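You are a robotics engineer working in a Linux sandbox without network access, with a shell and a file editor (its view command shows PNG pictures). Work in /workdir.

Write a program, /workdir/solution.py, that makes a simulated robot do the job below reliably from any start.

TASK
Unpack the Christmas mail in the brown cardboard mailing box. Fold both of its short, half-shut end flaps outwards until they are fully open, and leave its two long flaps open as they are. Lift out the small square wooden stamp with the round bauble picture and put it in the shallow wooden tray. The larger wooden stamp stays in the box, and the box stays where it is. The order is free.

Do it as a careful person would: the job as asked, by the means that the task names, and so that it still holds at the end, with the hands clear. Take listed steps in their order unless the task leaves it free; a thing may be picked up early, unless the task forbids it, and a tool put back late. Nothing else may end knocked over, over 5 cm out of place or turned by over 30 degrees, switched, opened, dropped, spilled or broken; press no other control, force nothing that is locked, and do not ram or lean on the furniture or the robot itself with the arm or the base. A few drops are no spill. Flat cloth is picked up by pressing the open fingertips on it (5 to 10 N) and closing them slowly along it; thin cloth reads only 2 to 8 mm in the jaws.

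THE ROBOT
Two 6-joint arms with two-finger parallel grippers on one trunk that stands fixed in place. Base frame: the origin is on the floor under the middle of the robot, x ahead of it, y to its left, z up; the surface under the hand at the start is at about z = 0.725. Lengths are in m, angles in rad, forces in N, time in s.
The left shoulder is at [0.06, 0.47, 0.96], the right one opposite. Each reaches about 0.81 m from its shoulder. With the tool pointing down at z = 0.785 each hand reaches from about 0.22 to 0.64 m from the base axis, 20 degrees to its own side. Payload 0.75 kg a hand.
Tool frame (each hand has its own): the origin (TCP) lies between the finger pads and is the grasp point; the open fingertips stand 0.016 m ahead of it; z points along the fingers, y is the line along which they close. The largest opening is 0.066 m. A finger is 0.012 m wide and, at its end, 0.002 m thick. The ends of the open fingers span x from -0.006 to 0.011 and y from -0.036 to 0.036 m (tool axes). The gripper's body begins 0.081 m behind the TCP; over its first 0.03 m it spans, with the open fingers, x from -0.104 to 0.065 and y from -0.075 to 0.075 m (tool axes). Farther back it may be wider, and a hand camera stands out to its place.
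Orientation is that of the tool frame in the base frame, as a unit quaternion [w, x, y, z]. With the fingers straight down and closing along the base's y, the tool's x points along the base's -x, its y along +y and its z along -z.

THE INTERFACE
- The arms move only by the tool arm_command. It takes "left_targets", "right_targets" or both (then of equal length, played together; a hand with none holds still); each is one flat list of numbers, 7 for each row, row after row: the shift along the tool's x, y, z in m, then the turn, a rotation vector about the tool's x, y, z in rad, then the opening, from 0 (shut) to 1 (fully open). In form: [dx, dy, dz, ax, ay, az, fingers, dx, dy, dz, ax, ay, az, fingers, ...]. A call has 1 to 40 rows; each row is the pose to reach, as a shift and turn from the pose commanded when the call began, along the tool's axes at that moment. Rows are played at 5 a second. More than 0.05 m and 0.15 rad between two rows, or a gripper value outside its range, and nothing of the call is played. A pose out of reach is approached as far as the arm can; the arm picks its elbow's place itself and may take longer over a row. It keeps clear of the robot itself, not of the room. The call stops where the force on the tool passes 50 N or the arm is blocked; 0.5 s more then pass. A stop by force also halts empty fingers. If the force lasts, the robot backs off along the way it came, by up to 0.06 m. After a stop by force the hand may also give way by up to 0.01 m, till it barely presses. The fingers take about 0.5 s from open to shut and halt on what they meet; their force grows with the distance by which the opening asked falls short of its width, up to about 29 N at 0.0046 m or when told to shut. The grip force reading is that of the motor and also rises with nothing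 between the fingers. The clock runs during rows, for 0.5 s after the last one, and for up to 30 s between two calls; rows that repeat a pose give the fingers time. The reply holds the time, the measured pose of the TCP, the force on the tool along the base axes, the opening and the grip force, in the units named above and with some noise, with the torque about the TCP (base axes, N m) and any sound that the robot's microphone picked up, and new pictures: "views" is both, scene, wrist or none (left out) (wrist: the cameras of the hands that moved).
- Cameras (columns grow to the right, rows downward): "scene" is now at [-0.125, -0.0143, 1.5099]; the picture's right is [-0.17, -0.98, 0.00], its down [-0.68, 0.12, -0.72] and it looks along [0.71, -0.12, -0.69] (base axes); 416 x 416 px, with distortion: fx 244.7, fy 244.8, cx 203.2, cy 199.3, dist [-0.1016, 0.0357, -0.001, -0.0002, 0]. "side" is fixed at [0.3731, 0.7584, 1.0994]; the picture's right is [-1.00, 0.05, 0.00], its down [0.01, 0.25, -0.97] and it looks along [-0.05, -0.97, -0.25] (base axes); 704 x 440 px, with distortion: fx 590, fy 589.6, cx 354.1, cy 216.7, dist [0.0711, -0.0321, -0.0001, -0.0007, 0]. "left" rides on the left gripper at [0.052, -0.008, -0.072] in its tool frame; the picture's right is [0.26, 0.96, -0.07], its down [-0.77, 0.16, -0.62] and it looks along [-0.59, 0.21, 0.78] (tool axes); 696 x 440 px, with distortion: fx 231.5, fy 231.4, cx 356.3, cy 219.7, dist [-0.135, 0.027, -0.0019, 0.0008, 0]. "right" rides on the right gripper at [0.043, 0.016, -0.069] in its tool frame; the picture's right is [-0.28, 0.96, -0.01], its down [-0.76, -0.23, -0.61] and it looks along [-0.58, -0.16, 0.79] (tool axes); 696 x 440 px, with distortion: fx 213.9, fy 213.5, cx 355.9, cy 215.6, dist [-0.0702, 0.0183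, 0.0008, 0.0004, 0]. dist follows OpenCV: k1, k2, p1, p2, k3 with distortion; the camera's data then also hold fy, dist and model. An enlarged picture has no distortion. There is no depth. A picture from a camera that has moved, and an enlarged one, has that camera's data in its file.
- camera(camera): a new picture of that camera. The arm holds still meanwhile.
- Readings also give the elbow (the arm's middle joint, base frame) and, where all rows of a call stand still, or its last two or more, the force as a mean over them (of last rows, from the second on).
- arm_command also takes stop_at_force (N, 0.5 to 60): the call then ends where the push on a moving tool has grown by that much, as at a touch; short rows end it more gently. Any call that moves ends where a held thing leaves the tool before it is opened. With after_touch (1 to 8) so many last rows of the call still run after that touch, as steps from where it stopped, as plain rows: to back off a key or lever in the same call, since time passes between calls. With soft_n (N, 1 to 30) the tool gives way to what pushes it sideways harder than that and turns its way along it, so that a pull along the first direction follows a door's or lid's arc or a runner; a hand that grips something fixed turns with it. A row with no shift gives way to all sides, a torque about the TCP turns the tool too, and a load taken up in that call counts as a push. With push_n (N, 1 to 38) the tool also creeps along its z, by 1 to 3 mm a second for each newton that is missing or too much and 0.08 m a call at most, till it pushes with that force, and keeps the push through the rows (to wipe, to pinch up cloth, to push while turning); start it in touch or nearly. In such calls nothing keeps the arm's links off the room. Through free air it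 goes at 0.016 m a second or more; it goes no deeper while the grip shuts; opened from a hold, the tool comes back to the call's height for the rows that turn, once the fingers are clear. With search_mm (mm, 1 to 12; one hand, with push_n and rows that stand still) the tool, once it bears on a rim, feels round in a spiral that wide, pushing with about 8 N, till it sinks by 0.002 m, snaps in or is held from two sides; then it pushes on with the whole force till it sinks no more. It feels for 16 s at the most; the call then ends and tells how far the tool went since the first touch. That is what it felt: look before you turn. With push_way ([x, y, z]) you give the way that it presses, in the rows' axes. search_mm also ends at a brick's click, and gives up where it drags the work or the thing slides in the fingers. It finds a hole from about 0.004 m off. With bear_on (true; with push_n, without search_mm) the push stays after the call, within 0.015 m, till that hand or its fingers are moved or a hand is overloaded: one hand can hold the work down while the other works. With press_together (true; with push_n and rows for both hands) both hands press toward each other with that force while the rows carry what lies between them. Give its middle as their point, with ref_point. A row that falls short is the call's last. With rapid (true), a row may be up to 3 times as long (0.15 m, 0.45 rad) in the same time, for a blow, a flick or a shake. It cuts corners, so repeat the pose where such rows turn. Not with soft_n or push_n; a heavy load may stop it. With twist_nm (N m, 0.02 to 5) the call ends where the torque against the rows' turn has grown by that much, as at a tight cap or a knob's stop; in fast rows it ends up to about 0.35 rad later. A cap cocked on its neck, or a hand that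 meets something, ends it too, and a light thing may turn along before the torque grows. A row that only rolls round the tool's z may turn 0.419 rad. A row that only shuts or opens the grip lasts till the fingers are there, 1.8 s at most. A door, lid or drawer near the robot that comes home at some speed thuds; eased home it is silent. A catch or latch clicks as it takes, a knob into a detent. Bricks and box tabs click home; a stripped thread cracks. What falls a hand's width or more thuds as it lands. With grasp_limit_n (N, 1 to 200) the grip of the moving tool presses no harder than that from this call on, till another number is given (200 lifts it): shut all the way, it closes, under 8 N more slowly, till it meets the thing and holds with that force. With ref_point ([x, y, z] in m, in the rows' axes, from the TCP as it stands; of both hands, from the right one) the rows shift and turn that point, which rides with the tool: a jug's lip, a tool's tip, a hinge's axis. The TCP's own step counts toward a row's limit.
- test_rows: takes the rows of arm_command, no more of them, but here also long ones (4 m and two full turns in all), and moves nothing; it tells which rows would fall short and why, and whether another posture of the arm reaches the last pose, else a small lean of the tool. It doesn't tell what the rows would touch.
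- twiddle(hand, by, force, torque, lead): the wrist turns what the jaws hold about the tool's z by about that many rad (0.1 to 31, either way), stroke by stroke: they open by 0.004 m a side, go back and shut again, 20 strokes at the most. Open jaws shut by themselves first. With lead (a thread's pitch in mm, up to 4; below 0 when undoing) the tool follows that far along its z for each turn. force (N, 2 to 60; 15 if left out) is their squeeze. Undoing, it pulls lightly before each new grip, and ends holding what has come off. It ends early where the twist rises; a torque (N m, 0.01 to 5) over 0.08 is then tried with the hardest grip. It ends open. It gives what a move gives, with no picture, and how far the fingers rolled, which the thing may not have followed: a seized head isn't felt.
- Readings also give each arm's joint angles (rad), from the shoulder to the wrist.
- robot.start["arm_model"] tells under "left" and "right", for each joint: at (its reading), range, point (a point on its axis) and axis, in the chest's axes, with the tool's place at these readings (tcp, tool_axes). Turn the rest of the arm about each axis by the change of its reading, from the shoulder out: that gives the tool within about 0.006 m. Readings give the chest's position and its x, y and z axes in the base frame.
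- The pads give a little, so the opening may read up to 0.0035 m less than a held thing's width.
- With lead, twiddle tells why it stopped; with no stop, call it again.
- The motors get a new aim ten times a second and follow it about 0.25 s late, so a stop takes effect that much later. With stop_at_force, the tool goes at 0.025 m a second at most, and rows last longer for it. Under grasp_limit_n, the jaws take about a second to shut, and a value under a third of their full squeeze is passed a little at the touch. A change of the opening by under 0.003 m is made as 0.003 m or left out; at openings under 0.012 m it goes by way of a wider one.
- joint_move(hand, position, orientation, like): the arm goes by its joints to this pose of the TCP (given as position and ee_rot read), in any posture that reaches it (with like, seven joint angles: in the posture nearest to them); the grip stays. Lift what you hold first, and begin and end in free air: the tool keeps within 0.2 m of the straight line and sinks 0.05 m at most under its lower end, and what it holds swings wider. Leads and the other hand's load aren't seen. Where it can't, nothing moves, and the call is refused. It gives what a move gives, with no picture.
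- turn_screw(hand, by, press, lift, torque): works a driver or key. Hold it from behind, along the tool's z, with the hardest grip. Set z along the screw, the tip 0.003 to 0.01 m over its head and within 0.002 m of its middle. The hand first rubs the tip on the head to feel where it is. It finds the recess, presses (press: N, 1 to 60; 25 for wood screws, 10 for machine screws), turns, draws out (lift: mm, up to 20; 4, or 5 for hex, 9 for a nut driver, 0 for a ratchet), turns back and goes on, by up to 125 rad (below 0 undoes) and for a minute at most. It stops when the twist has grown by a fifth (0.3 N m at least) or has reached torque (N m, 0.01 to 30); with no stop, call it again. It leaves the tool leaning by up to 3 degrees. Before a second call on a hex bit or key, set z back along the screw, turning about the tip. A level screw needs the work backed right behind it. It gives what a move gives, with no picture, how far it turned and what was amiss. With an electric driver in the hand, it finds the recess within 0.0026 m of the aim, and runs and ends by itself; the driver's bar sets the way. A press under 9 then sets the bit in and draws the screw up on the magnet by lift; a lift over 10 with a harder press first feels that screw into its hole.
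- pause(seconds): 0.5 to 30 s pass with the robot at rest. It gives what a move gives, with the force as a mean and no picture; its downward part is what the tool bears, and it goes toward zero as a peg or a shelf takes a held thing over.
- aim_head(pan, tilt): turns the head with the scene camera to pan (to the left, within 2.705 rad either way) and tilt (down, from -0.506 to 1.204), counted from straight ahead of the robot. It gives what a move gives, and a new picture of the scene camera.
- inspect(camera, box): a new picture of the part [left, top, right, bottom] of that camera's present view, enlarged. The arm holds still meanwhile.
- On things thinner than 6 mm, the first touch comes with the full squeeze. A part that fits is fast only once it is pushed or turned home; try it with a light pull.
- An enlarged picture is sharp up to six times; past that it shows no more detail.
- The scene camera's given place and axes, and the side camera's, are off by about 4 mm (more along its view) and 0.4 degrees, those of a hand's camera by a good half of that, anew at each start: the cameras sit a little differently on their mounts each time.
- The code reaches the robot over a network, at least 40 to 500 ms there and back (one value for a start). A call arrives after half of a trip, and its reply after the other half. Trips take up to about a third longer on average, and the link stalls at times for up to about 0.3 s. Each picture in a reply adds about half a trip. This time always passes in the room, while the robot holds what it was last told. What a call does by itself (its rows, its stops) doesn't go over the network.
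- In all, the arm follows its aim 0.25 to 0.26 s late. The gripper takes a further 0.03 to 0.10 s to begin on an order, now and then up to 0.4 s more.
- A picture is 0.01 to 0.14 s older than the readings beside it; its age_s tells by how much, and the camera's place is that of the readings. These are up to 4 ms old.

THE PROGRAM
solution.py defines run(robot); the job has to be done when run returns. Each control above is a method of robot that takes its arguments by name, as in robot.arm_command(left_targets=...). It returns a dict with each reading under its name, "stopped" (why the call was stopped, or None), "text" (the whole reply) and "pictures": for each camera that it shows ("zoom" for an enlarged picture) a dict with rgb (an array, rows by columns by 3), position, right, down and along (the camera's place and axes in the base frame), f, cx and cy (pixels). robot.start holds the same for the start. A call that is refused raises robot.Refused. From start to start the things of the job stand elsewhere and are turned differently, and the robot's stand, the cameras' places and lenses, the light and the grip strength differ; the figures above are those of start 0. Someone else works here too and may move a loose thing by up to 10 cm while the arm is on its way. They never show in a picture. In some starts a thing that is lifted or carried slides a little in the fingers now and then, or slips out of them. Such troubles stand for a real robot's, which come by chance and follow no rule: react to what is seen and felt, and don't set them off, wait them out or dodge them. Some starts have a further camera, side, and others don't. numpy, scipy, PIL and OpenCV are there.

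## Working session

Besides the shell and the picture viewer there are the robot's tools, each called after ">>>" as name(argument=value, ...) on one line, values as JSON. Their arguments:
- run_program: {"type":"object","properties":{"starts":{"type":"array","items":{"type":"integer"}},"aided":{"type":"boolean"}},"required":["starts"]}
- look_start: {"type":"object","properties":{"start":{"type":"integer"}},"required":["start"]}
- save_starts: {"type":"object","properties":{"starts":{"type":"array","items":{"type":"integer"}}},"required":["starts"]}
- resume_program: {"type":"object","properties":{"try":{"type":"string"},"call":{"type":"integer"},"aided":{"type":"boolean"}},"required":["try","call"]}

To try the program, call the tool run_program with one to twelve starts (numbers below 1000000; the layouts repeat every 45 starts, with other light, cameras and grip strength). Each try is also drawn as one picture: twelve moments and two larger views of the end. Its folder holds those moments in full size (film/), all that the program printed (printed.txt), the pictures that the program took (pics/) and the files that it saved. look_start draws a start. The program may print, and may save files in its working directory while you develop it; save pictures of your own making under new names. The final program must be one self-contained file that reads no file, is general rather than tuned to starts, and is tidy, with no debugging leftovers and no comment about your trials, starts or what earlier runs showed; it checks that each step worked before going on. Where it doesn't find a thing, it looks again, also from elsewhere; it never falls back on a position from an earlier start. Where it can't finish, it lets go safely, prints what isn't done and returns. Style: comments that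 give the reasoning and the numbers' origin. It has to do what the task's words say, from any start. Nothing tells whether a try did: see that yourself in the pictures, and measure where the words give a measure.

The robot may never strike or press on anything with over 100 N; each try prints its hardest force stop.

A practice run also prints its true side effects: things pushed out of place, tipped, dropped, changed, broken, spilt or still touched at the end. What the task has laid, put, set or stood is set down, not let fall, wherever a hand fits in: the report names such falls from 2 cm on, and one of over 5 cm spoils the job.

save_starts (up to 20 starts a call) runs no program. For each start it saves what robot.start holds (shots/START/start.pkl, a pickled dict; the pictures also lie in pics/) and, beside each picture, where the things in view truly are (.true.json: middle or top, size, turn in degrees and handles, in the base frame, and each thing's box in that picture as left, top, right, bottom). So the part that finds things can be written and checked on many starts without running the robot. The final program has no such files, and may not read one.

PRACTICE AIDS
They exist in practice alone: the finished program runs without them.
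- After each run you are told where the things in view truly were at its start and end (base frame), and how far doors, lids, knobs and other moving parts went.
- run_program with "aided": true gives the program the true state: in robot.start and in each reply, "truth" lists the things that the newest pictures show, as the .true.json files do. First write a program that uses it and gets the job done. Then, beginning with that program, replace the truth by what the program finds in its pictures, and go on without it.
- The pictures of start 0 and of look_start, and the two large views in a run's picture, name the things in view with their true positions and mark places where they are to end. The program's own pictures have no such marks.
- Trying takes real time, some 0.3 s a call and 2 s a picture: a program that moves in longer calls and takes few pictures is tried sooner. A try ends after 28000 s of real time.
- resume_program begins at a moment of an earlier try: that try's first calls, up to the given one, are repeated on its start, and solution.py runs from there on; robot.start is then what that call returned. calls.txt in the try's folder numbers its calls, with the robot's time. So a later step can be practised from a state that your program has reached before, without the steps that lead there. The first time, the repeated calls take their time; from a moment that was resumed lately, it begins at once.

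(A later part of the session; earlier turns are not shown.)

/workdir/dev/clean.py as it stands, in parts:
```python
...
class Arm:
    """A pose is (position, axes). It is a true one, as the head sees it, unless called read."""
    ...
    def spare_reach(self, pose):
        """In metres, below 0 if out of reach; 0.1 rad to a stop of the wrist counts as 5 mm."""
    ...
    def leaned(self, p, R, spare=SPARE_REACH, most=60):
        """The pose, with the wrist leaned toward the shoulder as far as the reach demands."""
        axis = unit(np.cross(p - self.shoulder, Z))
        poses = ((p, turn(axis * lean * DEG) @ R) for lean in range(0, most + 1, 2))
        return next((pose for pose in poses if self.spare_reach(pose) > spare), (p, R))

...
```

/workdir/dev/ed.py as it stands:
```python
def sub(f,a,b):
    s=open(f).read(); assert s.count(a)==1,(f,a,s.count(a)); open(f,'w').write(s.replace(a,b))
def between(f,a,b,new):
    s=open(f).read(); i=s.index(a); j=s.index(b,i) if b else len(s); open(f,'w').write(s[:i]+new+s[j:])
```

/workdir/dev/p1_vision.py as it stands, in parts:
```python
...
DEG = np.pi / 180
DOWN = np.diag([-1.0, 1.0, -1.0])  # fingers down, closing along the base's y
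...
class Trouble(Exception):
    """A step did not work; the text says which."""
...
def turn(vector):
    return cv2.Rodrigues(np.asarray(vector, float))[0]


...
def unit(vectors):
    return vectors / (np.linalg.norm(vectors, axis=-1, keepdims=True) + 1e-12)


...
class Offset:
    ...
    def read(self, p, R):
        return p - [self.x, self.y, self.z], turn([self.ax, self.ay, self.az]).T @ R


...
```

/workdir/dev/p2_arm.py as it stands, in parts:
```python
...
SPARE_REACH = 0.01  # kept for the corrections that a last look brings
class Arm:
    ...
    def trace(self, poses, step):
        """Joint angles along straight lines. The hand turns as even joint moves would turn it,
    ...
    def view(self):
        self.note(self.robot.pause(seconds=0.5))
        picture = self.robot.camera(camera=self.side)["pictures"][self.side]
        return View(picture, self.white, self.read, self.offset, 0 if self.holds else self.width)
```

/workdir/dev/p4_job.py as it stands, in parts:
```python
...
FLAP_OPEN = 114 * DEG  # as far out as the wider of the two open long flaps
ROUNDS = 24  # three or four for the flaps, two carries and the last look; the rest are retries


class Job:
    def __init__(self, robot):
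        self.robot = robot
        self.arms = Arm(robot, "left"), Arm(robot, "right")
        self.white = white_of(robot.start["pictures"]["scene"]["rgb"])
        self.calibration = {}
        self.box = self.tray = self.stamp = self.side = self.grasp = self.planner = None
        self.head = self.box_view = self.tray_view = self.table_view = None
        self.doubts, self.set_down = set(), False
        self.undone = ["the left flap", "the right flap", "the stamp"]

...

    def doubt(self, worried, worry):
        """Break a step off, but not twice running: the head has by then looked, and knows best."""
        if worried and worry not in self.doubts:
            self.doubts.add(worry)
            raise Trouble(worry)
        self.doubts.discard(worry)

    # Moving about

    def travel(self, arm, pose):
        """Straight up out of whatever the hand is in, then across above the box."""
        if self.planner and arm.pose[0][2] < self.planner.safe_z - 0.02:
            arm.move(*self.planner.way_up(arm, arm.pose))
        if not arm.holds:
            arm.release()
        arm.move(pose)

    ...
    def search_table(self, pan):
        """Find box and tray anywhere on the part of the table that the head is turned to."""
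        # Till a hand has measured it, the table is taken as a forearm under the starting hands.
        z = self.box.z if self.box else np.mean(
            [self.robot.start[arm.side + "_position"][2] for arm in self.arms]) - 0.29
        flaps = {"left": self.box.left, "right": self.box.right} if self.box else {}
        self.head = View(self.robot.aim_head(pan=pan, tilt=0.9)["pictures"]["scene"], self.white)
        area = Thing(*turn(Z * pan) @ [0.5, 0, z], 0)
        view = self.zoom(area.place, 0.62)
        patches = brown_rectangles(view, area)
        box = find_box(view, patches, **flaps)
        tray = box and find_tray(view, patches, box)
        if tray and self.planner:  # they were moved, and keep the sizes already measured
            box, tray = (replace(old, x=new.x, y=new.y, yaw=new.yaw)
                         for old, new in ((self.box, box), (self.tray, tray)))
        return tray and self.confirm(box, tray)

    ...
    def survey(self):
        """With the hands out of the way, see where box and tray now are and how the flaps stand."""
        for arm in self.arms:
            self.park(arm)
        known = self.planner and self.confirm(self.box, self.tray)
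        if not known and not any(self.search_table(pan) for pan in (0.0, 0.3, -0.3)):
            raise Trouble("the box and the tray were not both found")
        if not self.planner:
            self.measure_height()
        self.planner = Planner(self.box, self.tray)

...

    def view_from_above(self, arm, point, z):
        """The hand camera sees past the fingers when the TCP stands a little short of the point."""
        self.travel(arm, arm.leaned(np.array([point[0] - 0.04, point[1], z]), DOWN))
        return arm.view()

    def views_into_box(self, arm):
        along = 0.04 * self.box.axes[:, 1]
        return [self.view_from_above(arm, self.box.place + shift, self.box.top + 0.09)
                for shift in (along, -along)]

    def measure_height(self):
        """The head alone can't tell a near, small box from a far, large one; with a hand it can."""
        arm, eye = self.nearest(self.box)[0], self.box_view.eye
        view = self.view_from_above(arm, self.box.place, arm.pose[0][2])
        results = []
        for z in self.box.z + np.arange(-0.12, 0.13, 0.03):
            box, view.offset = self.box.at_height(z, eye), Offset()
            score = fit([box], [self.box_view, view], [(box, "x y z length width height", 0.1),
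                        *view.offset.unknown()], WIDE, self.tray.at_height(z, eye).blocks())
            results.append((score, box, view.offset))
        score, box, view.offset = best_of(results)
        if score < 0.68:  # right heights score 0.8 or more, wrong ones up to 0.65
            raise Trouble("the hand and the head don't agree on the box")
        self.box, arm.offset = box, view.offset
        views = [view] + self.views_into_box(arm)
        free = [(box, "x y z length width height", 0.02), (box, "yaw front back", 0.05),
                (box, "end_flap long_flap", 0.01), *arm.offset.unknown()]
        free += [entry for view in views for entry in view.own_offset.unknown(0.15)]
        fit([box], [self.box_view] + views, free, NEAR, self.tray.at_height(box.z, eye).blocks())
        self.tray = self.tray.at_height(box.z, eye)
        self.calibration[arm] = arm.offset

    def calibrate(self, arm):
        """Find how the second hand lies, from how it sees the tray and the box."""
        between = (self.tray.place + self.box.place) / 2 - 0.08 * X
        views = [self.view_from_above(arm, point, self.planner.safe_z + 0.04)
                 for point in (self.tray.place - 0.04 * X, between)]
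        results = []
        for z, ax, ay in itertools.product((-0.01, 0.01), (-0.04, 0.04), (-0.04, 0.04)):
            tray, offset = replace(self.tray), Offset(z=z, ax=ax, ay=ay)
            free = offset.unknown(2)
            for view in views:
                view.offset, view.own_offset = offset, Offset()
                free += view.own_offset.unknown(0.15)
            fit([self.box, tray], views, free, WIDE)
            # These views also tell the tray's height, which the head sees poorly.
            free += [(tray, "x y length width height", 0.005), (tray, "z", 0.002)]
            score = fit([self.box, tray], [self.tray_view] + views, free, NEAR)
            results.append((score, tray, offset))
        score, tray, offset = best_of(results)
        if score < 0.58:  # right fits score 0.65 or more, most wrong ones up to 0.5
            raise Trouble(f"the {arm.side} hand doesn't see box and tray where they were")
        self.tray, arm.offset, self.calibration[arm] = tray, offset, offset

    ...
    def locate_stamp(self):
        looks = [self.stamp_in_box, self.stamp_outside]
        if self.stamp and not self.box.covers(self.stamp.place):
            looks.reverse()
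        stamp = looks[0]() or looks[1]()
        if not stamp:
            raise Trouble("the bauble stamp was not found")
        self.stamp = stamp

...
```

```bash
cd /workdir/dev && cat p2_arm.py p3_plan.py; cat tail.py build.sh show.sh replay.py ed.py
```

```text
# ---------------------------------------------------------------------------------------------
# The arms
# ---------------------------------------------------------------------------------------------

SPARE_REACH = 0.01  # kept for the corrections that a last look brings


class Arm:
    """A pose is (position, axes). It is a true one, as the head sees it, unless called read."""

    # Friction holds a joint till its aim is this far ahead, and the shoulder also sags. Both
    # are measured by moving to and fro; at the fingers the shoulder's part comes to 2 cm.
    PLAY = np.array([0.002, 0.017, 0.0045, 0.002, 0.0015, 0.002])
    SAG = np.array([0, 0.018, 0, 0, 0, 0])

    def __init__(self, robot, side):
        self.robot, self.side = robot, side
        model = robot.start["arm_model"][side]
        chain = np.array([*np.array(model["point"])[[1, 3, 5]], model["tcp"]])
        self.shoulder = chain[0] + robot.start["chest position"]
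        self.upper, self.fore, self.hand = np.linalg.norm(np.diff(chain, axis=0), axis=1)
        self.wrist_range = np.array(model["range"])[4:, 1]
        self.play, self.lead = self.PLAY.copy(), self.SAG.copy()
        self.offset, self.gap = Offset(), OPENING
        self.white = white_of(robot.start["pictures"][side]["rgb"])
        self.note(robot.start)

    def note(self, reply):
        w, *xyz = reply[self.side + "_ee_rot"]
        self.read = np.array(reply[self.side + "_position"]), Rotation.from_quat([*xyz, w]).as_matrix()
        self.width, self.push_up = reply[self.side + "_grip_width"], reply[self.side + "_force"][2]

    @property
    def pose(self):
        return self.offset.true(*self.read)

    def joints(self, p, R):
        """Swing, shoulder, elbow and three wrist angles for a read pose, with the elbow up."""
        wrist = p - self.hand * R[:, 2] - self.shoulder
        far, a, b = np.linalg.norm(wrist), self.upper, self.fore
        elbow = np.arccos(np.clip((far ** 2 - a ** 2 - b ** 2) / (2 * a * b), -1, 1))
        shoulder = np.arccos(wrist[2] / far) - np.arctan2(b * np.sin(elbow), a + b * np.cos(elbow))
        swing = np.arctan2(wrist[1], wrist[0])
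        W = (turn(Z * swing) @ turn(Y * (shoulder + elbow))).T @ R
        return np.array([swing, shoulder, elbow, np.arctan2(W[1, 2], W[0, 2]),
                         np.arccos(np.clip(W[2, 2], -1, 1)), np.arctan2(W[2, 1], -W[2, 0])])

    def forward(self, q):
        upper = turn(Z * q[0]) @ turn(Y * q[1])
        fore = upper @ turn(Y * q[2])
        R = fore @ turn(Z * q[3]) @ turn(Y * q[4]) @ turn(Z * q[5])
        return self.shoulder + (self.upper * upper + self.fore * fore + self.hand * R)[:, 2], R

    def spare_reach(self, pose):
        """In metres, below 0 if out of reach; 0.1 rad to a stop of the wrist counts as 5 mm."""
        p, R = self.offset.read(*pose)
        far = np.linalg.norm(p - self.hand * R[:, 2] - self.shoulder)
        spare = self.upper + self.fore - 0.01 - far  # it stops 1 cm short of a straight arm
        if spare < 0:
            return spare
        wrist = self.joints(p, R)[3:]
        bend = wrist[1] - 0.1  # a straight wrist would spin round
        return min(spare, 0.05 * min(bend, *(self.wrist_range - 0.02 - np.abs(wrist))))

    def leaned(self, p, R, spare=SPARE_REACH, most=60):
        """The pose, with the wrist leaned toward the shoulder as far as the reach demands."""
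        axis = unit(np.cross(p - self.shoulder, Z))
        poses = ((p, turn(axis * lean * DEG) @ R) for lean in range(0, most + 1, 2))
        return next((pose for pose in poses if self.spare_reach(pose) > spare), (p, R))

    def trace(self, poses, step):
        """Joint angles along straight lines. The hand turns as even joint moves would turn it,
        so it never takes the way through the wrist's stop."""
        p, R = self.read
        path = [self.joints(p, R)]
        for pose in poses:
            pose = self.leaned(*pose, spare=0, most=6)  # the offset may be newer than the plan
            if self.spare_reach(pose) < 0:
                raise Trouble(f"a pose is out of the {self.side} arm's reach")
            goal, R = self.offset.read(*pose)
            q, change = path[-1], self.joints(goal, R) - path[-1]
            axes = [self.forward(q + share * change)[1] for share in np.linspace(0, 1, 9)]
            turning = 8 * max(np.linalg.norm(turn_of(a.T @ b)) for a, b in zip(axes, axes[1:]))
            # A radian counts as 27 cm, which keeps the longest rows under the limit of 0.15 rad.
            count = int(max(np.linalg.norm(goal - p), 0.27 * max(turning, *np.abs(change))) / step) + 1
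            # The soft joints overshoot a sudden stop, so each line eases in and out.
            speeds = np.convolve(np.ones(count), np.ones(3 if count < 4 else 6))
            for share in np.cumsum(speeds) / speeds.sum():
                path.append(self.joints(p + share * (goal - p), self.forward(q + share * change)[1]))
            p = goal
        return path

    def send(self, rows):
        reply = self.robot.arm_command(**{self.side + "_targets": np.ravel(rows).tolist()})
        self.note(reply)
        if reply["stopped"]:
            self.lead = self.SAG.copy()  # a stop brings the aim back to where the arm is
            kind = Slip if "left the tool" in reply["stopped"] else Trouble
            raise kind(f"the {self.side} arm {reply['stopped']}")

    def move(self, *poses, step=0.035):
        """Where a joint turns back, its play is taken up first, in rows of its own."""
        path = self.trace(poses, step)
        aims = [path[0] + self.lead]
        for q, ahead in zip(path, path[1:]):
            # The factor takes up all play within 2 mm of way, and little of it for mere noise.
            lead = np.clip(self.lead + 12 * (ahead - q), -self.play, self.play)
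            if np.abs(lead - self.lead).sum() > 0.008:
                aims += [q + (self.lead + lead) / 2, q + lead]
            aims.append(ahead + lead)
            self.lead = lead
        aims = [self.forward(aim - self.SAG) for aim in aims + aims[-1:]]  # one more to settle
        for first in range(0, len(aims) - 1, 40):
            origin, axes = aims[first]
            self.send([[*(p - origin) @ axes, *turn_of(axes.T @ R), self.gap / OPENING]
                       for p, R in aims[first + 1:first + 41]])

    def settle(self, pose, within=0.002):
        """Go to a pose in free air and correct what is left, learning the shoulder's play."""
        for _ in range(4):
            before, way = self.lead[1], np.linalg.norm(self.pose[0] - pose[0])
            self.move(pose)
            short = (self.joints(*self.offset.read(*pose)) - self.joints(*self.read))[1]
            if way < 0.12:  # on longer ways the sag changes too
                turned = (self.lead[1] - before) / (2 * self.play[1])
                self.play[1] = np.clip(self.play[1] + 0.3 * turned * short, 0.01, 0.028)
                self.lead[1] = np.clip(self.lead[1] + 0.3 * abs(turned) * short, -self.play[1], self.play[1])
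            if np.linalg.norm(self.pose[0] - pose[0]) < within:
                break

    def touch_down(self):
        """Lower the hand till what it holds stands. Stretched out, the arm is soft and then
        stays behind its aim; folded, it is stiff and the force rises. So both are added up."""
        R, behind, short = self.pose[1], np.zeros(6), 0.0
        friction = np.clip(self.push_up, 3, 10)  # what the joints alone show on the way down
        for _ in range(8):
            aim = self.pose[0] - 0.008 * Z, R
            self.move(aim, step=0.004)
            behind += self.joints(*self.offset.read(*aim)) - self.joints(*self.read)
            short += self.pose[0][2] - aim[0][2]
            if 1000 * short + self.push_up - friction > 13:  # free air gives up to 9 mm and 2 N
                self.lead = self.lead + behind
                self.move(self.pose)  # takes the push off, so the hand won't drop as it opens
                return
        raise Trouble(f"the {self.side} hand found nothing to set the stamp on")

    @property
    def holds(self):
        return self.gap == 0 and self.width > 0.01

    def grip(self, *gaps):
        """Go through these openings, and wait at the last: the fingers may begin 0.5 s late."""
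        gaps = np.minimum(gaps + 3 * gaps[-1:], OPENING)
        self.gap = gaps[-1]
        self.send([[0, 0, 0, 0, 0, 0, gap / OPENING] for gap in gaps])

    def release(self):
        if self.gap < OPENING:
            self.grip(OPENING)

    def view(self):
        self.note(self.robot.pause(seconds=0.5))
        picture = self.robot.camera(camera=self.side)["pictures"][self.side]
        return View(picture, self.white, self.read, self.offset, 0 if self.holds else self.width)


# ---------------------------------------------------------------------------------------------
# Planning: of many ways to hold the hand, the plainest that is in reach and touches nothing else
# ---------------------------------------------------------------------------------------------

HAND = hand_points(OPENING)
PLATFORM = block([0, 0, 0.42], [0.36, 1.4, 0.84])  # the robot's own stand, as its head sees it
LEAST_ROOM, AMPLE_ROOM = 0.004, 0.02  # the hand's place is known to about 4 mm
FLAP_AIM = 121 * DEG  # a little farther out than the open long flaps
FLAP_GAP = CARD + 0.002  # the card is never squeezed, and can slide where the hand errs
FLAP_LAG = 7 * DEG  # behind the fingers: that play and the pads' give, over the 25 mm they cover
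HOVER = 0.035  # this far above its grasp, the fingertips clear the stamp by 2 cm
GRIP_DEPTH = 0.016  # of the fingertips under the stamp's top: two thirds of its thickness


@dataclass
class Hold:
    """How a hand lies on the stamp. All but yaw and lean are there only for reach or room."""
    yaw: float  # of the two sides that it takes
    lean: float  # about the line of closing, so the pads still lie flat
    shift: float = 0.0  # along those sides
    tilt: float = 0.0  # toward one finger
    skew: float = 0.0  # turned against the stamp, which the closing fingers then bring in line
    depth: float = GRIP_DEPTH

    def pose(self, place):
        level = turn(Z * (self.yaw + self.skew))
        R = level @ turn(X * self.tilt) @ turn(-Y * self.lean) @ DOWN
        return place + level[:, 0] * self.shift - Z * self.depth - R[:, 2] * TIP, R

    @property
    def cost(self):
        """In metres of room: a half turn is worth 6 mm, as are 23 degrees of lean or 9 of tilt."""
        return np.abs([self.yaw, self.lean, self.shift, self.tilt, self.skew,
                       self.depth - GRIP_DEPTH]) @ [0.002, 0.015, 0.6, 0.04, 0.03, 1]


@dataclass
class Plan:
    arm: Arm
    way_in: list  # poses from above the box down to where the work begins
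    work: list
    way_out: list
    score: float  # the room round the hand, less a cost for awkwardness
    hold: Hold = None
    closed: range = range(0)  # the poses of work at which the fingers are closed round a flap


def best_plan(options, make):
    """Options are (cost in metres of room, arguments for make). None if none of them works."""
    best = None
    for cost, *arguments in sorted(options, key=lambda option: option[0]):
        if best and best.score >= AMPLE_ROOM - cost:
            break
        plan = make(*arguments)
        if plan and (not best or plan.score - cost > best.score):
            best = replace(plan, score=plan.score - cost)
    return best


class Planner:
    def __init__(self, box, tray):
        self.box, self.tray = box, tray
        self.safe_z = box.top + 0.06  # for the TCP: fingers and a stamp hang 3 cm lower
        self.blocks = self.obstacles()

    def obstacles(self, without=None):
        return np.array([*self.box.blocks(without), *self.tray.blocks(), PLATFORM])

    def way_up(self, arm, pose):
        p, R = pose
        rises = np.linspace(HOVER, max(self.safe_z - p[2], HOVER), 4)
        return [arm.leaned(p + Z * rise, R) for rise in rises]

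    def plan(self, arm, work, blocks, **details):
        if any(arm.spare_reach(pose) < SPARE_REACH for pose in work):
            return None
        room = self.room(arm, work, blocks)
        if room < LEAST_ROOM:
            return None
        way_in, way_out = self.way_up(arm, work[0])[::-1], self.way_up(arm, work[-1])
        if any(arm.spare_reach(pose) < SPARE_REACH for pose in way_in + way_out):
            return None
        room = min(room, self.room(arm, way_in + way_out * (len(work) > 1), blocks))
        return Plan(arm, way_in, work, way_out, room, **details) if room >= LEAST_ROOM else None

    @staticmethod
    def room(arm, poses, blocks):
        room = AMPLE_ROOM
        for p, R in poses:
            wrist = (p - arm.hand * R[:, 2])[None]  # a ball of 5 cm radius holds wrist and forearm
            room = min(room, distances(p + HAND @ R.T, blocks).min(), distances(wrist, blocks)[0] - 0.05)
            if room < LEAST_ROOM:
                break
        return room

    def flap(self, arms, name):
        """One open finger lifts a low flap's edge till the hand has room to lie along the flap.
        The fingers then close round it and turn it about its hinge, as far as this arm reaches.

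        A mere push would not do, since a stiff fold may hold better than the box's footing.
        """
        box, out, now = self.box, Box.OUTWARD[name], getattr(self.box, name)
        hinge, length, _ = box.flap(name)
        blocks = self.obstacles(name)

        def along(angle):
            return Z * np.sin(angle) - out * np.cos(angle)

        def make(arm, slope, lifted, turned, lean, shift):
            def pose_at(tip, angle, gap):
                R = box.axes @ turn(X * out[1] * (np.pi / 2 - angle)) @ turn(-Y * lean) @ DOWN
                inner_finger = R @ [0.002, -out[1] * gap / 2, TIP]
                return box.place + box.axes @ (hinge + tip + X * shift) - inner_finger, R

            # The tip passes the edge at 18 mm and then reaches 18 mm under it, some four times
            # what the hand's place is off. To turn the flap, the fingers cover half of it.
            tips = [length * along(now) - 0.018 * (out + Z)]
            if lifted > now + 5 * DEG:
                tips += [length * along(angle) - 0.018 * along(max(angle, slope))
                         for angle in np.linspace(now, lifted, 3)]
            work = [pose_at(tip, slope, OPENING) for tip in tips]
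            if slope >= lifted:
                for angle in np.linspace(slope, turned + FLAP_LAG, 2 + int((turned - slope) / 0.35)):
                    tip = length * (0.75 * along(angle - FLAP_LAG) - 0.25 * along(angle))
                    work.append(pose_at(tip, angle, 0))
                work.append(pose_at(tip + 0.015 * along(angle), angle, 0))  # draws off along it
            return self.plan(arm, work, blocks, closed=range(len(tips), len(work) - 1))

        # An arm that can't reach steeply enough to close can still lift, with flatter fingers.
        stages = [(0.12 - 0.05 * lifted, slope * DEG, lifted, lifted)
                  for slope in (40, 25, 10) for lifted in (60 * DEG, 50 * DEG)]
        # Fingers that are steeper than the flap raise it as they close; past 20 degrees they
        # begin to shove the box. What one arm leaves short, the other takes over.
        for lead, short in itertools.product(np.arange(10, 51, 5) * DEG,
                                             np.array([0, 25, 35, 45, 55, 65]) * DEG):
            slope = np.clip(now + lead, 50 * DEG, FLAP_AIM + FLAP_LAG - short)
            cost = 0.01 * (slope - now) + 0.3 * max(slope - now - 20 * DEG, 0) ** 2
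            stages.append((cost + 0.01 * (short > 0) + 0.035 * short, slope, 50 * DEG, FLAP_AIM - short))
        choices = itertools.product(arms, set(stages), np.arange(0, 41, 8) * DEG, np.arange(-2, 3) * 0.012)
        return best_plan([(cost + 0.015 * lean + 0.15 * abs(shift), arm, *angles, lean, shift)
                          for arm, (cost, *angles), lean, shift in choices
                          if angles[-1] >= min(now + 15 * DEG, FLAP_AIM)], make)

    def grasp(self, arm, stamp, cramped=False):
        """A grasp by two opposite sides; in a cramped place, more awkward ones are tried too."""
        def both_ways(*steps):
            return np.array([0, *steps, *-np.array(steps)])

        def make(hold):
            return self.plan(arm, [hold.pose(stamp.place)], self.blocks, hold=hold)

        choices = [wrap(stamp.yaw + np.arange(4) * np.pi / 2),
                   both_ways(4, 8, 12, 20, 28, 36, 44) * DEG]
        if cramped:
            # A skewed stamp must still pass between fingers 16 mm wide, with 3 mm to each side.
            skews = [skew for skew in both_ways(12, 22) * DEG
                     if (stamp.side + 0.016 * abs(np.sin(skew))) / np.cos(skew) < OPENING - 0.006]
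            choices += [both_ways(0.006, 0.012), both_ways(7, 14) * DEG, skews, (GRIP_DEPTH, 0.011)]
        else:
            choices += [both_ways(0.006), both_ways(6) * DEG]
        holds = itertools.starmap(Hold, itertools.product(*choices))
        return best_plan([(hold.cost, hold) for hold in holds], make)

    def put_down(self, grasp, stamp, spots, taker=None):
        """Where to set the held stamp, of spots (cost, point); a taker must be able to grasp it."""
        def make(spot, yaw, slant):
            there = Stamp(*spot + Z * (Stamp.THICK + abs(slant) * stamp.side / 2), yaw, stamp.side)
            hold = replace(grasp.hold, yaw=yaw, lean=grasp.hold.lean + slant, tilt=0, skew=0)
            plan = self.plan(grasp.arm, [hold.pose(there.place)], self.blocks)
            if plan and taker:
                onward = self.grasp(taker, there)
                return onward and replace(plan, score=min(plan.score, onward.score + 0.005))
            return plan

        # In a tight place it may land on an edge: at 12 degrees its middle then sinks by 5 mm.
        choices = itertools.product(spots, np.arange(-180, 180, 30) * DEG, (-12 * DEG, 0, 12 * DEG))
        return best_plan([(cost + 0.001 * abs(yaw) + 0.04 * abs(slant), spot, yaw, slant)
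                          for (cost, spot), yaw, slant in choices], make)


# ---- practice logging ----
import pickle as _pk, time as _tm
np.set_printoptions(suppress=True,linewidth=200,precision=3)
_L=[]; _log=[]; _depth=[0]; _T={}
def _say(*a): _log.append('%3d '%len(_L)+'  '*_depth[0]+' '.join(str(x) for x in a))
def _f(x):
    if isinstance(x,Arm): return x.side
    if isinstance(x,Offset): return 'off(%.0f %.0f %.0f|%.1f %.1f %.1f)'%(x.x*1e3,x.y*1e3,x.z*1e3,x.ax/DEG,x.ay/DEG,x.az/DEG)
    if isinstance(x,Box): return 'box(%.3f %.3f %.3f y%.1f %.3f %.3f %.3f L%.0f R%.0f F%.0f B%.0f)'%(x.x,x.y,x.z,x.yaw/DEG,x.length,x.width,x.height,x.left/DEG,x.right/DEG,x.front/DEG,x.back/DEG)
    if isinstance(x,Tray): return 'tray(%.3f %.3f y%.1f %.3f %.3f %.3f)'%(x.x,x.y,x.yaw/DEG,x.length,x.width,x.height)
    if isinstance(x,Stamp): return '%s(%.3f %.3f %.3f y%.1f s%.4f)'%('Rubber' if x.rubber_up else 'Stamp',x.x,x.y,x.z,x.yaw/DEG,x.side)
    if isinstance(x,Plan): return 'plan(%s %.4f %s z%s %s)'%(x.arm.side,x.score,x.work[0][0],x.work[0][1][:,2],np.array(list(vars(x.hold).values())) if x.hold else '')
    if isinstance(x,(float,np.floating)): return '%.3f'%x
    if isinstance(x,(str,bool,int,np.bool_)) or x is None: return str(x)
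    if isinstance(x,np.ndarray) and x.size==3: return str(x)
    if isinstance(x,(tuple,list)) and len(x)<3: return '['+' '.join(_f(y) for y in x)+']'
    return '.'
def _wrap(owner,name,after=None,quiet=False):
    fn=owner[name] if isinstance(owner,dict) else getattr(owner,name)
    def w(*a,**k):
        if not quiet: _say('>',name,*[_f(x) for x in a])
        _depth[0]+=1; t=_tm.time()
        try: r=fn(*a,**k)
        except Exception as e:
            _depth[0]-=1; _say('!',name,repr(e)); raise
        _depth[0]-=1
        if r is not None or after or quiet: _say('<',name,_f(r),after(r,*a) if after else '','%.0fs'%(_tm.time()-t))
        return r
    if isinstance(owner,dict): owner[name]=w
    else: setattr(owner,name,w)
def _true(*names): return ' TRUE '+' '.join('%s %s %s %s %s'%(_T[n]['centre'],_T[n].get('foot_top_z',''),_T[n].get('size',''),[_T[n][k] for k in ('yaw','tilt','now') if k in _T[n]],'') for n in names if n in _T) if _T else ''
def _bx(): return ' %s %s'%([_T['mailing box %s flap'%n]['now'] for n in ('left','right')],[_T['mailing box'][k] for k in ('centre','yaw','tilt')]) if _T else ''
def _ag(v,j): return 'box %.2f tray %.2f'%(agreement(j.box.blocks(),v,j.tray.blocks()),agreement(j.tray.blocks(),v,j.box.blocks()))
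_after={'confirm':lambda r,j,*_:'' if not r else '%.2f %.2f '%(agreement(j.box.blocks(),j.box_view),agreement(j.tray.blocks(),j.tray_view,j.box.blocks()))+_f(j.box)+_f(j.tray)+(' TRUE %s %s %s'%([_T['mailing box %s flap'%n]['now'] for n in ('left','right')],_T['mailing box']['centre'],_T['mailing box']['yaw']) if _T else ''),
 'measure_height':lambda r,j:_f(j.box)+_f(j.arms[0].offset)+_true('mailing box'),'calibrate':lambda r,j,a:_f(a.offset),
 'look':lambda r,j,a,*_:_f(a.offset)+_ag(r,j),'sight_stamp':lambda r,j,*_:_f(j.stamp)+_true('bauble stamp'),'locate_stamp':lambda r,j,*_:_f(j.stamp)+_true('bauble stamp')}
for _n,_v in list(vars(Job).items()):
    if callable(_v) and _n not in ('__init__','nearest','travel','park','zoom','container_of','view_from_above','views_into_box','approach','other','doubt','place_stamp','attempt','flap_step'): _wrap(Job,_n,_after.get(_n),_n in ('look','confirm','sight_stamp'))
for _n in ('flap',): _wrap(Planner,_n,quiet=True)
_wrap(Arm,'grip',lambda r,a,*g:'%s width %.4f at %s'%(a.side,a.width,a.pose[0]),True)
_wrap(Arm,'touch_down',lambda r,a:'%s'%a.pose[0])
_wrap(Arm,'move',lambda r,a,*p:'%s %s err %s'%(a.side,p[-1][0],np.round(1000*(a.pose[0]-p[-1][0])))+_bx(),True)
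_wrap(globals(),'fit',lambda r,t,v,*_:_f(t[0])+str(len(v)),True)
class _Rec:
    def __init__(s,r): s._r=r; s.start=r.start; s.Refused=r.Refused
    def __getattr__(s,n):
        def call(**k):
            r=getattr(s._r,n)(**k); _L.append((n,k,r))
            for t in r.get('truth') or []: _T[t['name']+('_top' if 'top' in t else '')]=t
            if 'sound' in r.get('text','').lower() or 'heard' in r.get('text','').lower(): _say('SOUND',[l for l in r['text'].split('\n') if 'sound' in l.lower() or 'heard' in l.lower()])
            return r
        return call
_run=run
def run(robot):
    try: _run(_Rec(robot))
    finally:
        open('log.txt','w').write('\n'.join(_log)+'\n')
        _pk.dump((robot.start,_L),open('rec.pkl','wb'))
#!/bin/bash
cd /workdir/dev
cat p1_vision.py p2_arm.py p3_plan.py p4_job.py > clean.py
if [ "$1" = final ]; then cp clean.py ../solution.py; else cat clean.py $1 tail.py > ../solution.py; fi
python3 -c "exec(open('/workdir/solution.py').read())"
#!/bin/bash
# compact log of a try
grep -v "fit [0-9]\|> advance\|> survey\|> plan_delivery\|> carry_stamp\|> stamp_\|> locate\|! advance\|! carry" /workdir/runs/$1/log.txt | if [ -z "$2" ]; then grep -v "< move"; else awk -v a=$2 -v b=$3 '$1>=a && $1<=b'; fi | sed 's/  */ /g; s/ None / /' | cut -c1-190
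"""Replays a recorded try against the present code; returns the job when call n is asked for."""
from common import *
import time
for f in ('p1_vision.py','p2_arm.py','p3_plan.py','p4_job.py','dbg.py'): exec(open('/workdir/dev/'+f).read())
np.set_printoptions(suppress=True,linewidth=200,precision=3)
class End(BaseException): pass
class Play:
    class Refused(Exception): pass
    def __init__(s,d,n):
        s.start,s.L=pickle.load(open(glob.glob(f'/workdir/runs/{d}')[-1]+'/rec.pkl','rb')); s.i=0; s.n=min(n,len(s.L))
    def __getattr__(s,name):
        def call(**k):
            if s.i>=s.n: raise End()
            if s.L[s.i][0]!=name:
                if name=='arm_command': return [r for n,_,r in s.L[:s.i] if 'left_position' in r][-1]
                while s.L[s.i][0]=='arm_command': s.i+=1
                assert s.L[s.i][0]==name,(s.i,name,s.L[s.i][0])
            s.i+=1; return s.L[s.i-1][2]
        return call
VIEWS=[]; _vi=View.__init__
def _init(s,*a,**k): _vi(s,*a,**k); VIEWS.append(s)
View.__init__=_init
def replay(d,n):
    job=Job(Play(d,n))
    try:
        while job.undone:
            job.attempt(job.advance)
    except End: pass
    return job
def sub(f,a,b):
    s=open(f).read(); assert s.count(a)==1,(f,a,s.count(a)); open(f,'w').write(s.replace(a,b))
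def between(f,a,b,new):
    s=open(f).read(); i=s.index(a); j=s.index(b,i) if b else len(s); open(f,'w').write(s[:i]+new+s[j:])
```

```bash
cd /workdir/dev && sed -n 365,390p p1_vision.py; ls; ls ../runs | tail -30; ls ../shots | wc -l; cat common.py d6.py dbg.py
```

```text
            seen_from = np.linalg.solve(part[1:].T, eye - part[0])
            for k, a, b in itertools.product(range(3), (-1, 1), (-1, 1)):
                i, j = (k + 1) % 3, (k + 2) % 3
                count = int(2 * np.linalg.norm(part[1 + k]) / gap)
                if count >= 2 and (seen_from[i] * a > 1) != (seen_from[j] * b > 1):
                    line = np.zeros((count, 3))
                    line[:, i], line[:, j] = a, b
                    line[:, k] = (2 * np.arange(count) + 1) / count - 1
                    local.append(line)
                    index += [number] * count
                    along += [part[1 + k]] * count
        return np.array(index), np.vstack(local), unit(np.array(along))

    def search(self, pixels, normal, against_table, reach):
        """The best edge within reach pixels along each normal: its shift and strength (0-1)."""
        steps = np.arange(-reach - 1, reach + 1.01, 0.5)
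        sideways = np.array([-2, 0, 2])[:, None] * (normal[:, ::-1] * [1, -1])[:, None, None]
        grid = (pixels[:, None] + steps[:, None] * normal[:, None])[:, :, None] + sideways
        profile, clear = sample(self.view.tone, grid).mean(2), sample(self.view.clear, grid).min(2)
        slope = profile[:, 2:] - profile[:, :-2]
        # Against the table, blue rises and the inner side is brown, which rules out shadows.
        # Other edges may go either way.
        inside = sample(self.view.warmth, grid[:, 1:-1, 1] - 2.5 * normal[:, None])
        size = np.where(against_table[:, None],
                        1.5 * np.maximum(slope[..., 2], 0) * np.clip(inside / 0.15, 0, 1) ** 2,
                        np.linalg.norm(slope, axis=2))
a1.py
a2.py
a3.py
a4.py
a5.py
a6.py
a7.py
a8.py
a9.py
b1.py
b2.py
b3.py
b4.py
b5.py
b6.py
build.sh
c1.py
c2.py
c3.py
c4.py
clean.py
common.py
d1.py
d2.py
d3.py
d4.py
d5.py
d6.py
dbg.py
ed.py
kin.py
lib0.py
o1.txt
o2.txt
old
old2
p1_vision.py
p2_arm.py
p3_plan.py
p4_job.py
replay.py
res.py
s2.py
sc0.png
sc1.png
sc2.png
show.sh
summ.py
summ.txt
t1.py
tail.py
v.png
vis0.py
x_drop.py
x_pics.py
014_start93
014_start96
014_start97
014_start98
015_start141
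015_start142
015_start143
015_start144
015_start145
015_start146
015_start147
015_start148
016_start149
016_start150
016_start151
016_start152
016_start153
016_start154
017_start201
017_start202
017_start203
017_start204
017_start205
017_start206
017_start207
017_start208
017_start209
017_start210
017_start211
017_start212
45
import json,glob,pickle,sys,numpy as np,cv2
def truth(s):
    T={}
    for f in glob.glob(f'/workdir/shots/{s}/pics/*.true.json'):
        for t in json.load(open(f))['things']:
            T[t['name']+('_top' if 'top' in t else '')]=t
    return T
def start(s): return pickle.load(open(f'/workdir/shots/{s}/start.pkl','rb'))
def starts(): return sorted(int(p.split('/')[-1]) for p in glob.glob('/workdir/shots/*'))
def grid(ims,cols):
    h=max(i.shape[0] for i in ims); w=max(i.shape[1] for i in ims)
    rows=(len(ims)+cols-1)//cols
    G=np.zeros((rows*h,cols*w,3),np.uint8)
    for k,i in enumerate(ims):
        if i.ndim==2: i=np.dstack([i]*3)
        G[k//cols*h:k//cols*h+i.shape[0],k%cols*w:k%cols*w+i.shape[1]]=i
    return G
def save(n,im): cv2.imwrite('/workdir/dev/'+n,np.ascontiguousarray(im[...,::-1]))
from replay import *
from replay import _draw
j=replay(sys.argv[1],int(sys.argv[2]))
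ims=[_draw(v,np.concatenate([j.box.blocks(),j.tray.blocks()])) for v in VIEWS[1:]]
save('v.png',grid(ims,2))
def _draw(view,blocks,others=(),txt=''):
    im=(255*np.clip(view.rgb*.8,0,1)**.7).astype(np.uint8).copy()
    e=Edges(blocks,view,2,others,.004); uv=view.project(e.points(blocks)); m=e.misses(blocks)
    for (u,v),s,d in zip(uv,e.strength,m): cv2.circle(im,(int(round(u)),int(round(v))),0,(0,255,0) if s>.3 and abs(d)<1.2 else (255,0,255),-1)
    cv2.putText(im,txt,(4,16),0,.5,(255,255,0),1)
    return im
```

```bash
cd /workdir/dev && for d in $(ls ../runs | grep -E "^01[2-7]"); do [ -f ../runs/$d/log.txt ] && echo $d $(grep -m1 "< confirm True" ../runs/$d/log.txt | grep -o "box([^)]*)" | cut -c1-25) $(grep -m1 "< measure_height" ../runs/$d/log.txt | grep -o "box([^)]*)" | cut -c1-25) $(grep -A12 -m1 "> measure_height" ../runs/$d/log.txt | grep "< fit" | awk '{print $4}' | sort -n | tail -1) ; done
```

```text
012_start104 box(0.532 0.115 0.806 y9. 0.898
012_start105 box(0.420 0.200 0.729 y9. 0.932
012_start110 box(0.514 0.080 0.783 y-4 0.811
012_start112 box(0.531 0.115 0.791 y5. 0.893
012_start114 box(0.528 0.104 0.816 y-6 0.852
012_start122 box(0.513 0.094 0.820 y4. 0.931
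012_start124 box(0.453 0.143 0.781 y-3 0.865
012_start131 box(0.461 0.097 0.802 y-7 0.825
012_start91 box(0.487 0.103 0.718 y2. 0.907
012_start92 box(0.449 0.154 0.721 y0. 0.914
012_start94 box(0.538 0.121 0.809 y-7 0.881
012_start95 box(0.536 0.107 0.730 y-5 0.893
013_start0 box(0.458 0.076 0.732 y-4 box(0.456 0.075 0.735 y-4 0.867
013_start104 box(0.582 0.124 0.755 y9. box(0.531 0.115 0.807 y9. 0.887
013_start11 box(0.502 0.212 0.697 y2. box(0.501 0.211 0.698 y2. 0.891
013_start110 box(0.537 0.083 0.758 y-4 box(0.515 0.080 0.782 y-4 0.837
014_start104 box(0.582 0.124 0.755 y9. box(0.532 0.115 0.806 y9. 0.908
014_start106 box(0.538 0.168 0.683 y-7 box(0.530 0.165 0.692 y-7 0.915
014_start108 box(0.574 0.152 0.778 y-2 box(0.547 0.146 0.806 y-2 0.904
014_start11 box(0.502 0.212 0.697 y2. box(0.501 0.211 0.698 y2. 0.868
014_start116 box(0.549 0.170 0.815 y-1 box(0.554 0.170 0.808 y-1 0.819
014_start120 box(0.565 0.070 0.693 y-2 box(0.539 0.068 0.723 y-2 0.873
014_start93 box(0.502 0.188 0.767 y3. box(0.471 0.178 0.802 y3. 0.851
014_start96 box(0.495 0.097 0.678 y-7 box(0.484 0.095 0.693 y-7 0.899
014_start97 box(0.488 0.106 0.776 y3. box(0.475 0.104 0.792 y3. 0.882
014_start98 box(0.477 0.137 0.733 y-0 box(0.481 0.138 0.729 y-0 0.915
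015_start141 box(0.514 0.104 0.673 y-7 box(0.490 0.099 0.704 y-7 0.868
015_start142 box(0.522 0.109 0.730 y3. box(0.476 0.101 0.783 y3. 0.921
015_start143 box(0.482 0.135 0.724 y-0 box(0.483 0.135 0.722 y-0 0.919
015_start144 box(0.498 0.124 0.710 y-5 box(0.477 0.119 0.736 y-5 0.857
015_start145 box(0.525 0.137 0.740 y-5 box(0.489 0.129 0.780 y-5 0.883
015_start146 box(0.523 0.229 0.679 y3. box(0.506 0.222 0.701 y3. 0.892
015_start147 box(0.497 0.118 0.711 y6. box(0.493 0.117 0.717 y6. 0.894
015_start148 box(0.543 0.105 0.795 y-9 box(0.511 0.100 0.827 y-9 0.846
016_start149 box(0.561 0.123 0.774 y8. box(0.528 0.117 0.808 y8. 0.878
016_start150 box(0.453 0.206 0.679 y9. box(0.421 0.195 0.723 y9. 0.918
016_start151 box(0.550 0.166 0.673 y-7 box(0.524 0.159 0.704 y-7 0.861
016_start152 box(0.536 0.160 0.694 y2. box(0.510 0.153 0.726 y2. 0.869
016_start153 box(0.537 0.142 0.809 y-2 box(0.542 0.143 0.804 y-2 0.894
016_start154 box(0.525 0.177 0.779 y4. box(0.509 0.173 0.796 y4. 0.862
017_start201 box(0.475 0.107 0.756 y-5 box(0.493 0.110 0.734 y-5 0.904
017_start202 box(0.523 0.117 0.804 y5. box(0.532 0.118 0.794 y5. 0.815
017_start203 box(0.516 0.100 0.718 y6. box(0.511 0.100 0.724 y6. 0.906
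017_start204 box(0.555 0.107 0.780 y-6 box(0.526 0.103 0.809 y-6 0.806
017_start205 box(0.542 0.126 0.765 y-0 box(0.494 0.117 0.818 y-0 0.837
017_start206 box(0.555 0.176 0.788 y-1 box(0.551 0.175 0.791 y-1 0.869
017_start207 box(0.505 0.195 0.744 y-4 box(0.462 0.181 0.794 y-4 0.866
017_start208 box(0.546 0.168 0.771 y5. box(0.506 0.158 0.814 y5. 0.909
017_start209 box(0.484 0.127 0.706 y5. box(0.475 0.125 0.717 y5. 0.906
017_start210 box(0.570 0.066 0.678 y-2 box(0.538 0.063 0.716 y-2 0.904
017_start211 box(0.483 0.066 0.669 y0. box(0.465 0.064 0.694 y0. 0.888
017_start212 box(0.584 0.108 0.748 y4. 0.455
```

```bash
cd /workdir/dev && cat > e1.py <<'E'
from replay import *
class R:
    start=start(0)
arm=Arm(R,'left'); armr=Arm(R,'right')
def lean(arm,p):
    q,Rr=arm.leaned(np.array(p),DOWN); return round(np.degrees(np.arccos(-Rr[2,2]))), round(arm.spare_reach((q,Rr)),3)
for z in (0.93,1.0,1.05,1.1,1.15):
    print(z,[(x,y,lean(arm,[x,y,z])[0]) for x in (0.40,0.45,0.5,0.54) for y in (0.03,0.1,0.2)])
for z in (0.93,1.0,1.05,1.1):
    print('R',z,[(x,y,lean(armr,[x,y,z])[0]) for x in (0.35,0.40,0.45) for y in (0.05,-0.05,-0.2)])
E
python3 e1.py; ./show.sh 017_start212 0 12
```

```text
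0.93 [(0.4, 0.03, 0), (0.4, 0.1, 0), (0.4, 0.2, 0), (0.45, 0.03, 8), (0.45, 0.1, 0), (0.45, 0.2, 0), (0.5, 0.03, 18), (0.5, 0.1, 6), (0.5, 0.2, 0), (0.54, 0.03, 26), (0.54, 0.1, 14), (0.54, 0.2, 0)]
1.0 [(0.4, 0.03, 8), (0.4, 0.1, 0), (0.4, 0.2, 0), (0.45, 0.03, 16), (0.45, 0.1, 2), (0.45, 0.2, 0), (0.5, 0.03, 24), (0.5, 0.1, 12), (0.5, 0.2, 0), (0.54, 0.03, 32), (0.54, 0.1, 20), (0.54, 0.2, 6)]
1.05 [(0.4, 0.03, 14), (0.4, 0.1, 0), (0.4, 0.2, 0), (0.45, 0.03, 22), (0.45, 0.1, 8), (0.45, 0.2, 0), (0.5, 0.03, 30), (0.5, 0.1, 18), (0.5, 0.2, 4), (0.54, 0.03, 38), (0.54, 0.1, 26), (0.54, 0.2, 12)]
1.1 [(0.4, 0.03, 22), (0.4, 0.1, 8), (0.4, 0.2, 0), (0.45, 0.03, 30), (0.45, 0.1, 16), (0.45, 0.2, 0), (0.5, 0.03, 38), (0.5, 0.1, 26), (0.5, 0.2, 12), (0.54, 0.03, 44), (0.54, 0.1, 34), (0.54, 0.2, 20)]
1.15 [(0.4, 0.03, 30), (0.4, 0.1, 18), (0.4, 0.2, 2), (0.45, 0.03, 38), (0.45, 0.1, 26), (0.45, 0.2, 10), (0.5, 0.03, 46), (0.5, 0.1, 34), (0.5, 0.2, 22), (0.54, 0.03, 52), (0.54, 0.1, 42), (0.54, 0.2, 28)]
R 0.93 [(0.35, 0.05, 10), (0.35, -0.05, 0), (0.35, -0.2, 0), (0.4, 0.05, 18), (0.4, -0.05, 0), (0.4, -0.2, 0), (0.45, 0.05, 26), (0.45, -0.05, 4), (0.45, -0.2, 0)]
R 1.0 [(0.35, 0.05, 18), (0.35, -0.05, 0), (0.35, -0.2, 0), (0.4, 0.05, 24), (0.4, -0.05, 2), (0.4, -0.2, 0), (0.45, 0.05, 32), (0.45, -0.05, 12), (0.45, -0.2, 0)]
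R 1.05 [(0.35, 0.05, 24), (0.35, -0.05, 2), (0.35, -0.2, 0), (0.4, 0.05, 30), (0.4, -0.05, 10), (0.4, -0.2, 0), (0.45, 0.05, 38), (0.45, -0.05, 18), (0.45, -0.2, 0)]
R 1.1 [(0.35, 0.05, 32), (0.35, -0.05, 10), (0.35, -0.2, 0), (0.4, 0.05, 38), (0.4, -0.05, 18), (0.4, -0.2, 0), (0.45, 0.05, 44), (0.45, -0.05, 26), (0.45, -0.2, 0)]
 1 < move left [0.32 0.517 1.1 ] err [-3. -1. 1.] 2s
 2 < move right [ 0.32 -0.517 1.1 ] err [-3. -1. -0.] 3s
 2 > search_table . 0.000
 6 < confirm True 0.95 0.96 box(0.584 0.108 0.748 y4.4 0.373 0.142 0.080 L29 R30 F115 B100)tray(0.605 -0.341 y-6.1 0.325 0.222 0.026) 3s
 6 < search_table True 6s
 6 > measure_height .
 7 < move left [0.544 0.108 1.101] err [ 2. -1. -6.] 3s
 9 ! measure_height Trouble("the hand and the head don't agree on the box")
 9 ! survey Trouble("the hand and the head don't agree on the box")
 10 < move left [0.32 0.517 1.1 ] err [-0. 1. -1.] 4s
 10 > search_table . 0.000
```

```bash
cd /workdir/dev && mkdir -p old3 && cp p*.py old3/ && cat > /tmp/e.py <<'E'
from ed import *
between('p2_arm.py','    def leaned(','    def trace(','''    def leaned(self, p, R, spare=SPARE_REACH, most=60, pivot=0.0):
        """The pose, leaned toward the shoulder as far as the reach demands. It keeps its height,
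        and leans about a point that lies pivot metres under the TCP."""
        axis = unit(np.cross(p - self.shoulder, Z))
        poses = ((p + pivot * np.tan(lean) * np.cross(axis, Z), turn(axis * lean) @ R)
                 for lean in np.arange(0, most + 1, 2) * DEG)
        return next((pose for pose in poses if self.spare_reach(pose) > spare), (p, R))

''')
between('p4_job.py','    def view_from_above(','    def views_into_box(','''    def view_from_above(self, arm, point, z):
        """The hand camera sees past the fingers when the TCP stands a little short of the point.
        Where the hand has to lean, it leans about that point, which so stays in the picture."""
        x, y = point[:2] + VIEWPOINTS[self.misses % len(VIEWPOINTS)]
        self.travel(arm, arm.leaned(np.array([x, y, z]), DOWN, pivot=z - point[2]))
        return arm.view()

''')
sub('p4_job.py','''the rest are retries
''','''the rest are retries
VIEWPOINTS = (-0.04, 0), (0, 0), (-0.09, 0.02), (-0.04, -0.04)  # of a hand, from what it looks at
PANS = 0.0, 0.3, -0.3  # of the head; together they cover all that the arms can reach
''')
sub('p4_job.py','''        self.doubts, self.set_down = set(), False
''','''        self.doubts, self.misses, self.set_down = set(), 0, False
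''')
sub('p4_job.py','''    # Moving about
''','''    def miss(self, text):
        """Break a step off since a look failed; the next one is taken from elsewhere."""
        self.misses += 1
        raise Trouble(text)

    # Moving about
''')
sub('p4_job.py','''        if not known and not any(self.search_table(pan) for pan in (0.0, 0.3, -0.3)):
            raise Trouble("the box and the tray were not both found")''','''        if not known and not any(self.search_table(pan) for pan in np.roll(PANS, self.misses)):
            self.miss("the box and the tray were not both found")''')
sub('p4_job.py','aim_head(pan=pan,','aim_head(pan=float(pan),')
sub('p4_job.py','''raise Trouble("the hand and the head don't agree on the box")''','''self.miss("the hand and the head don't agree on the box")''')
sub('p4_job.py','''raise Trouble(f"the {arm.side} hand doesn't see box''','''self.miss(f"the {arm.side} hand doesn't see box''')
sub('p4_job.py','''raise Trouble("the bauble stamp was not found")''','''self.miss("the bauble stamp was not found")''')
sub('p4_job.py','for arm in self.arms]) - 0.29','for arm in self.arms]) - 0.27')
E
python3 -c "import sys; sys.path.insert(0,'.'); exec(open('/tmp/e.py').read())" && ./build.sh
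```

```text
(no output)
```

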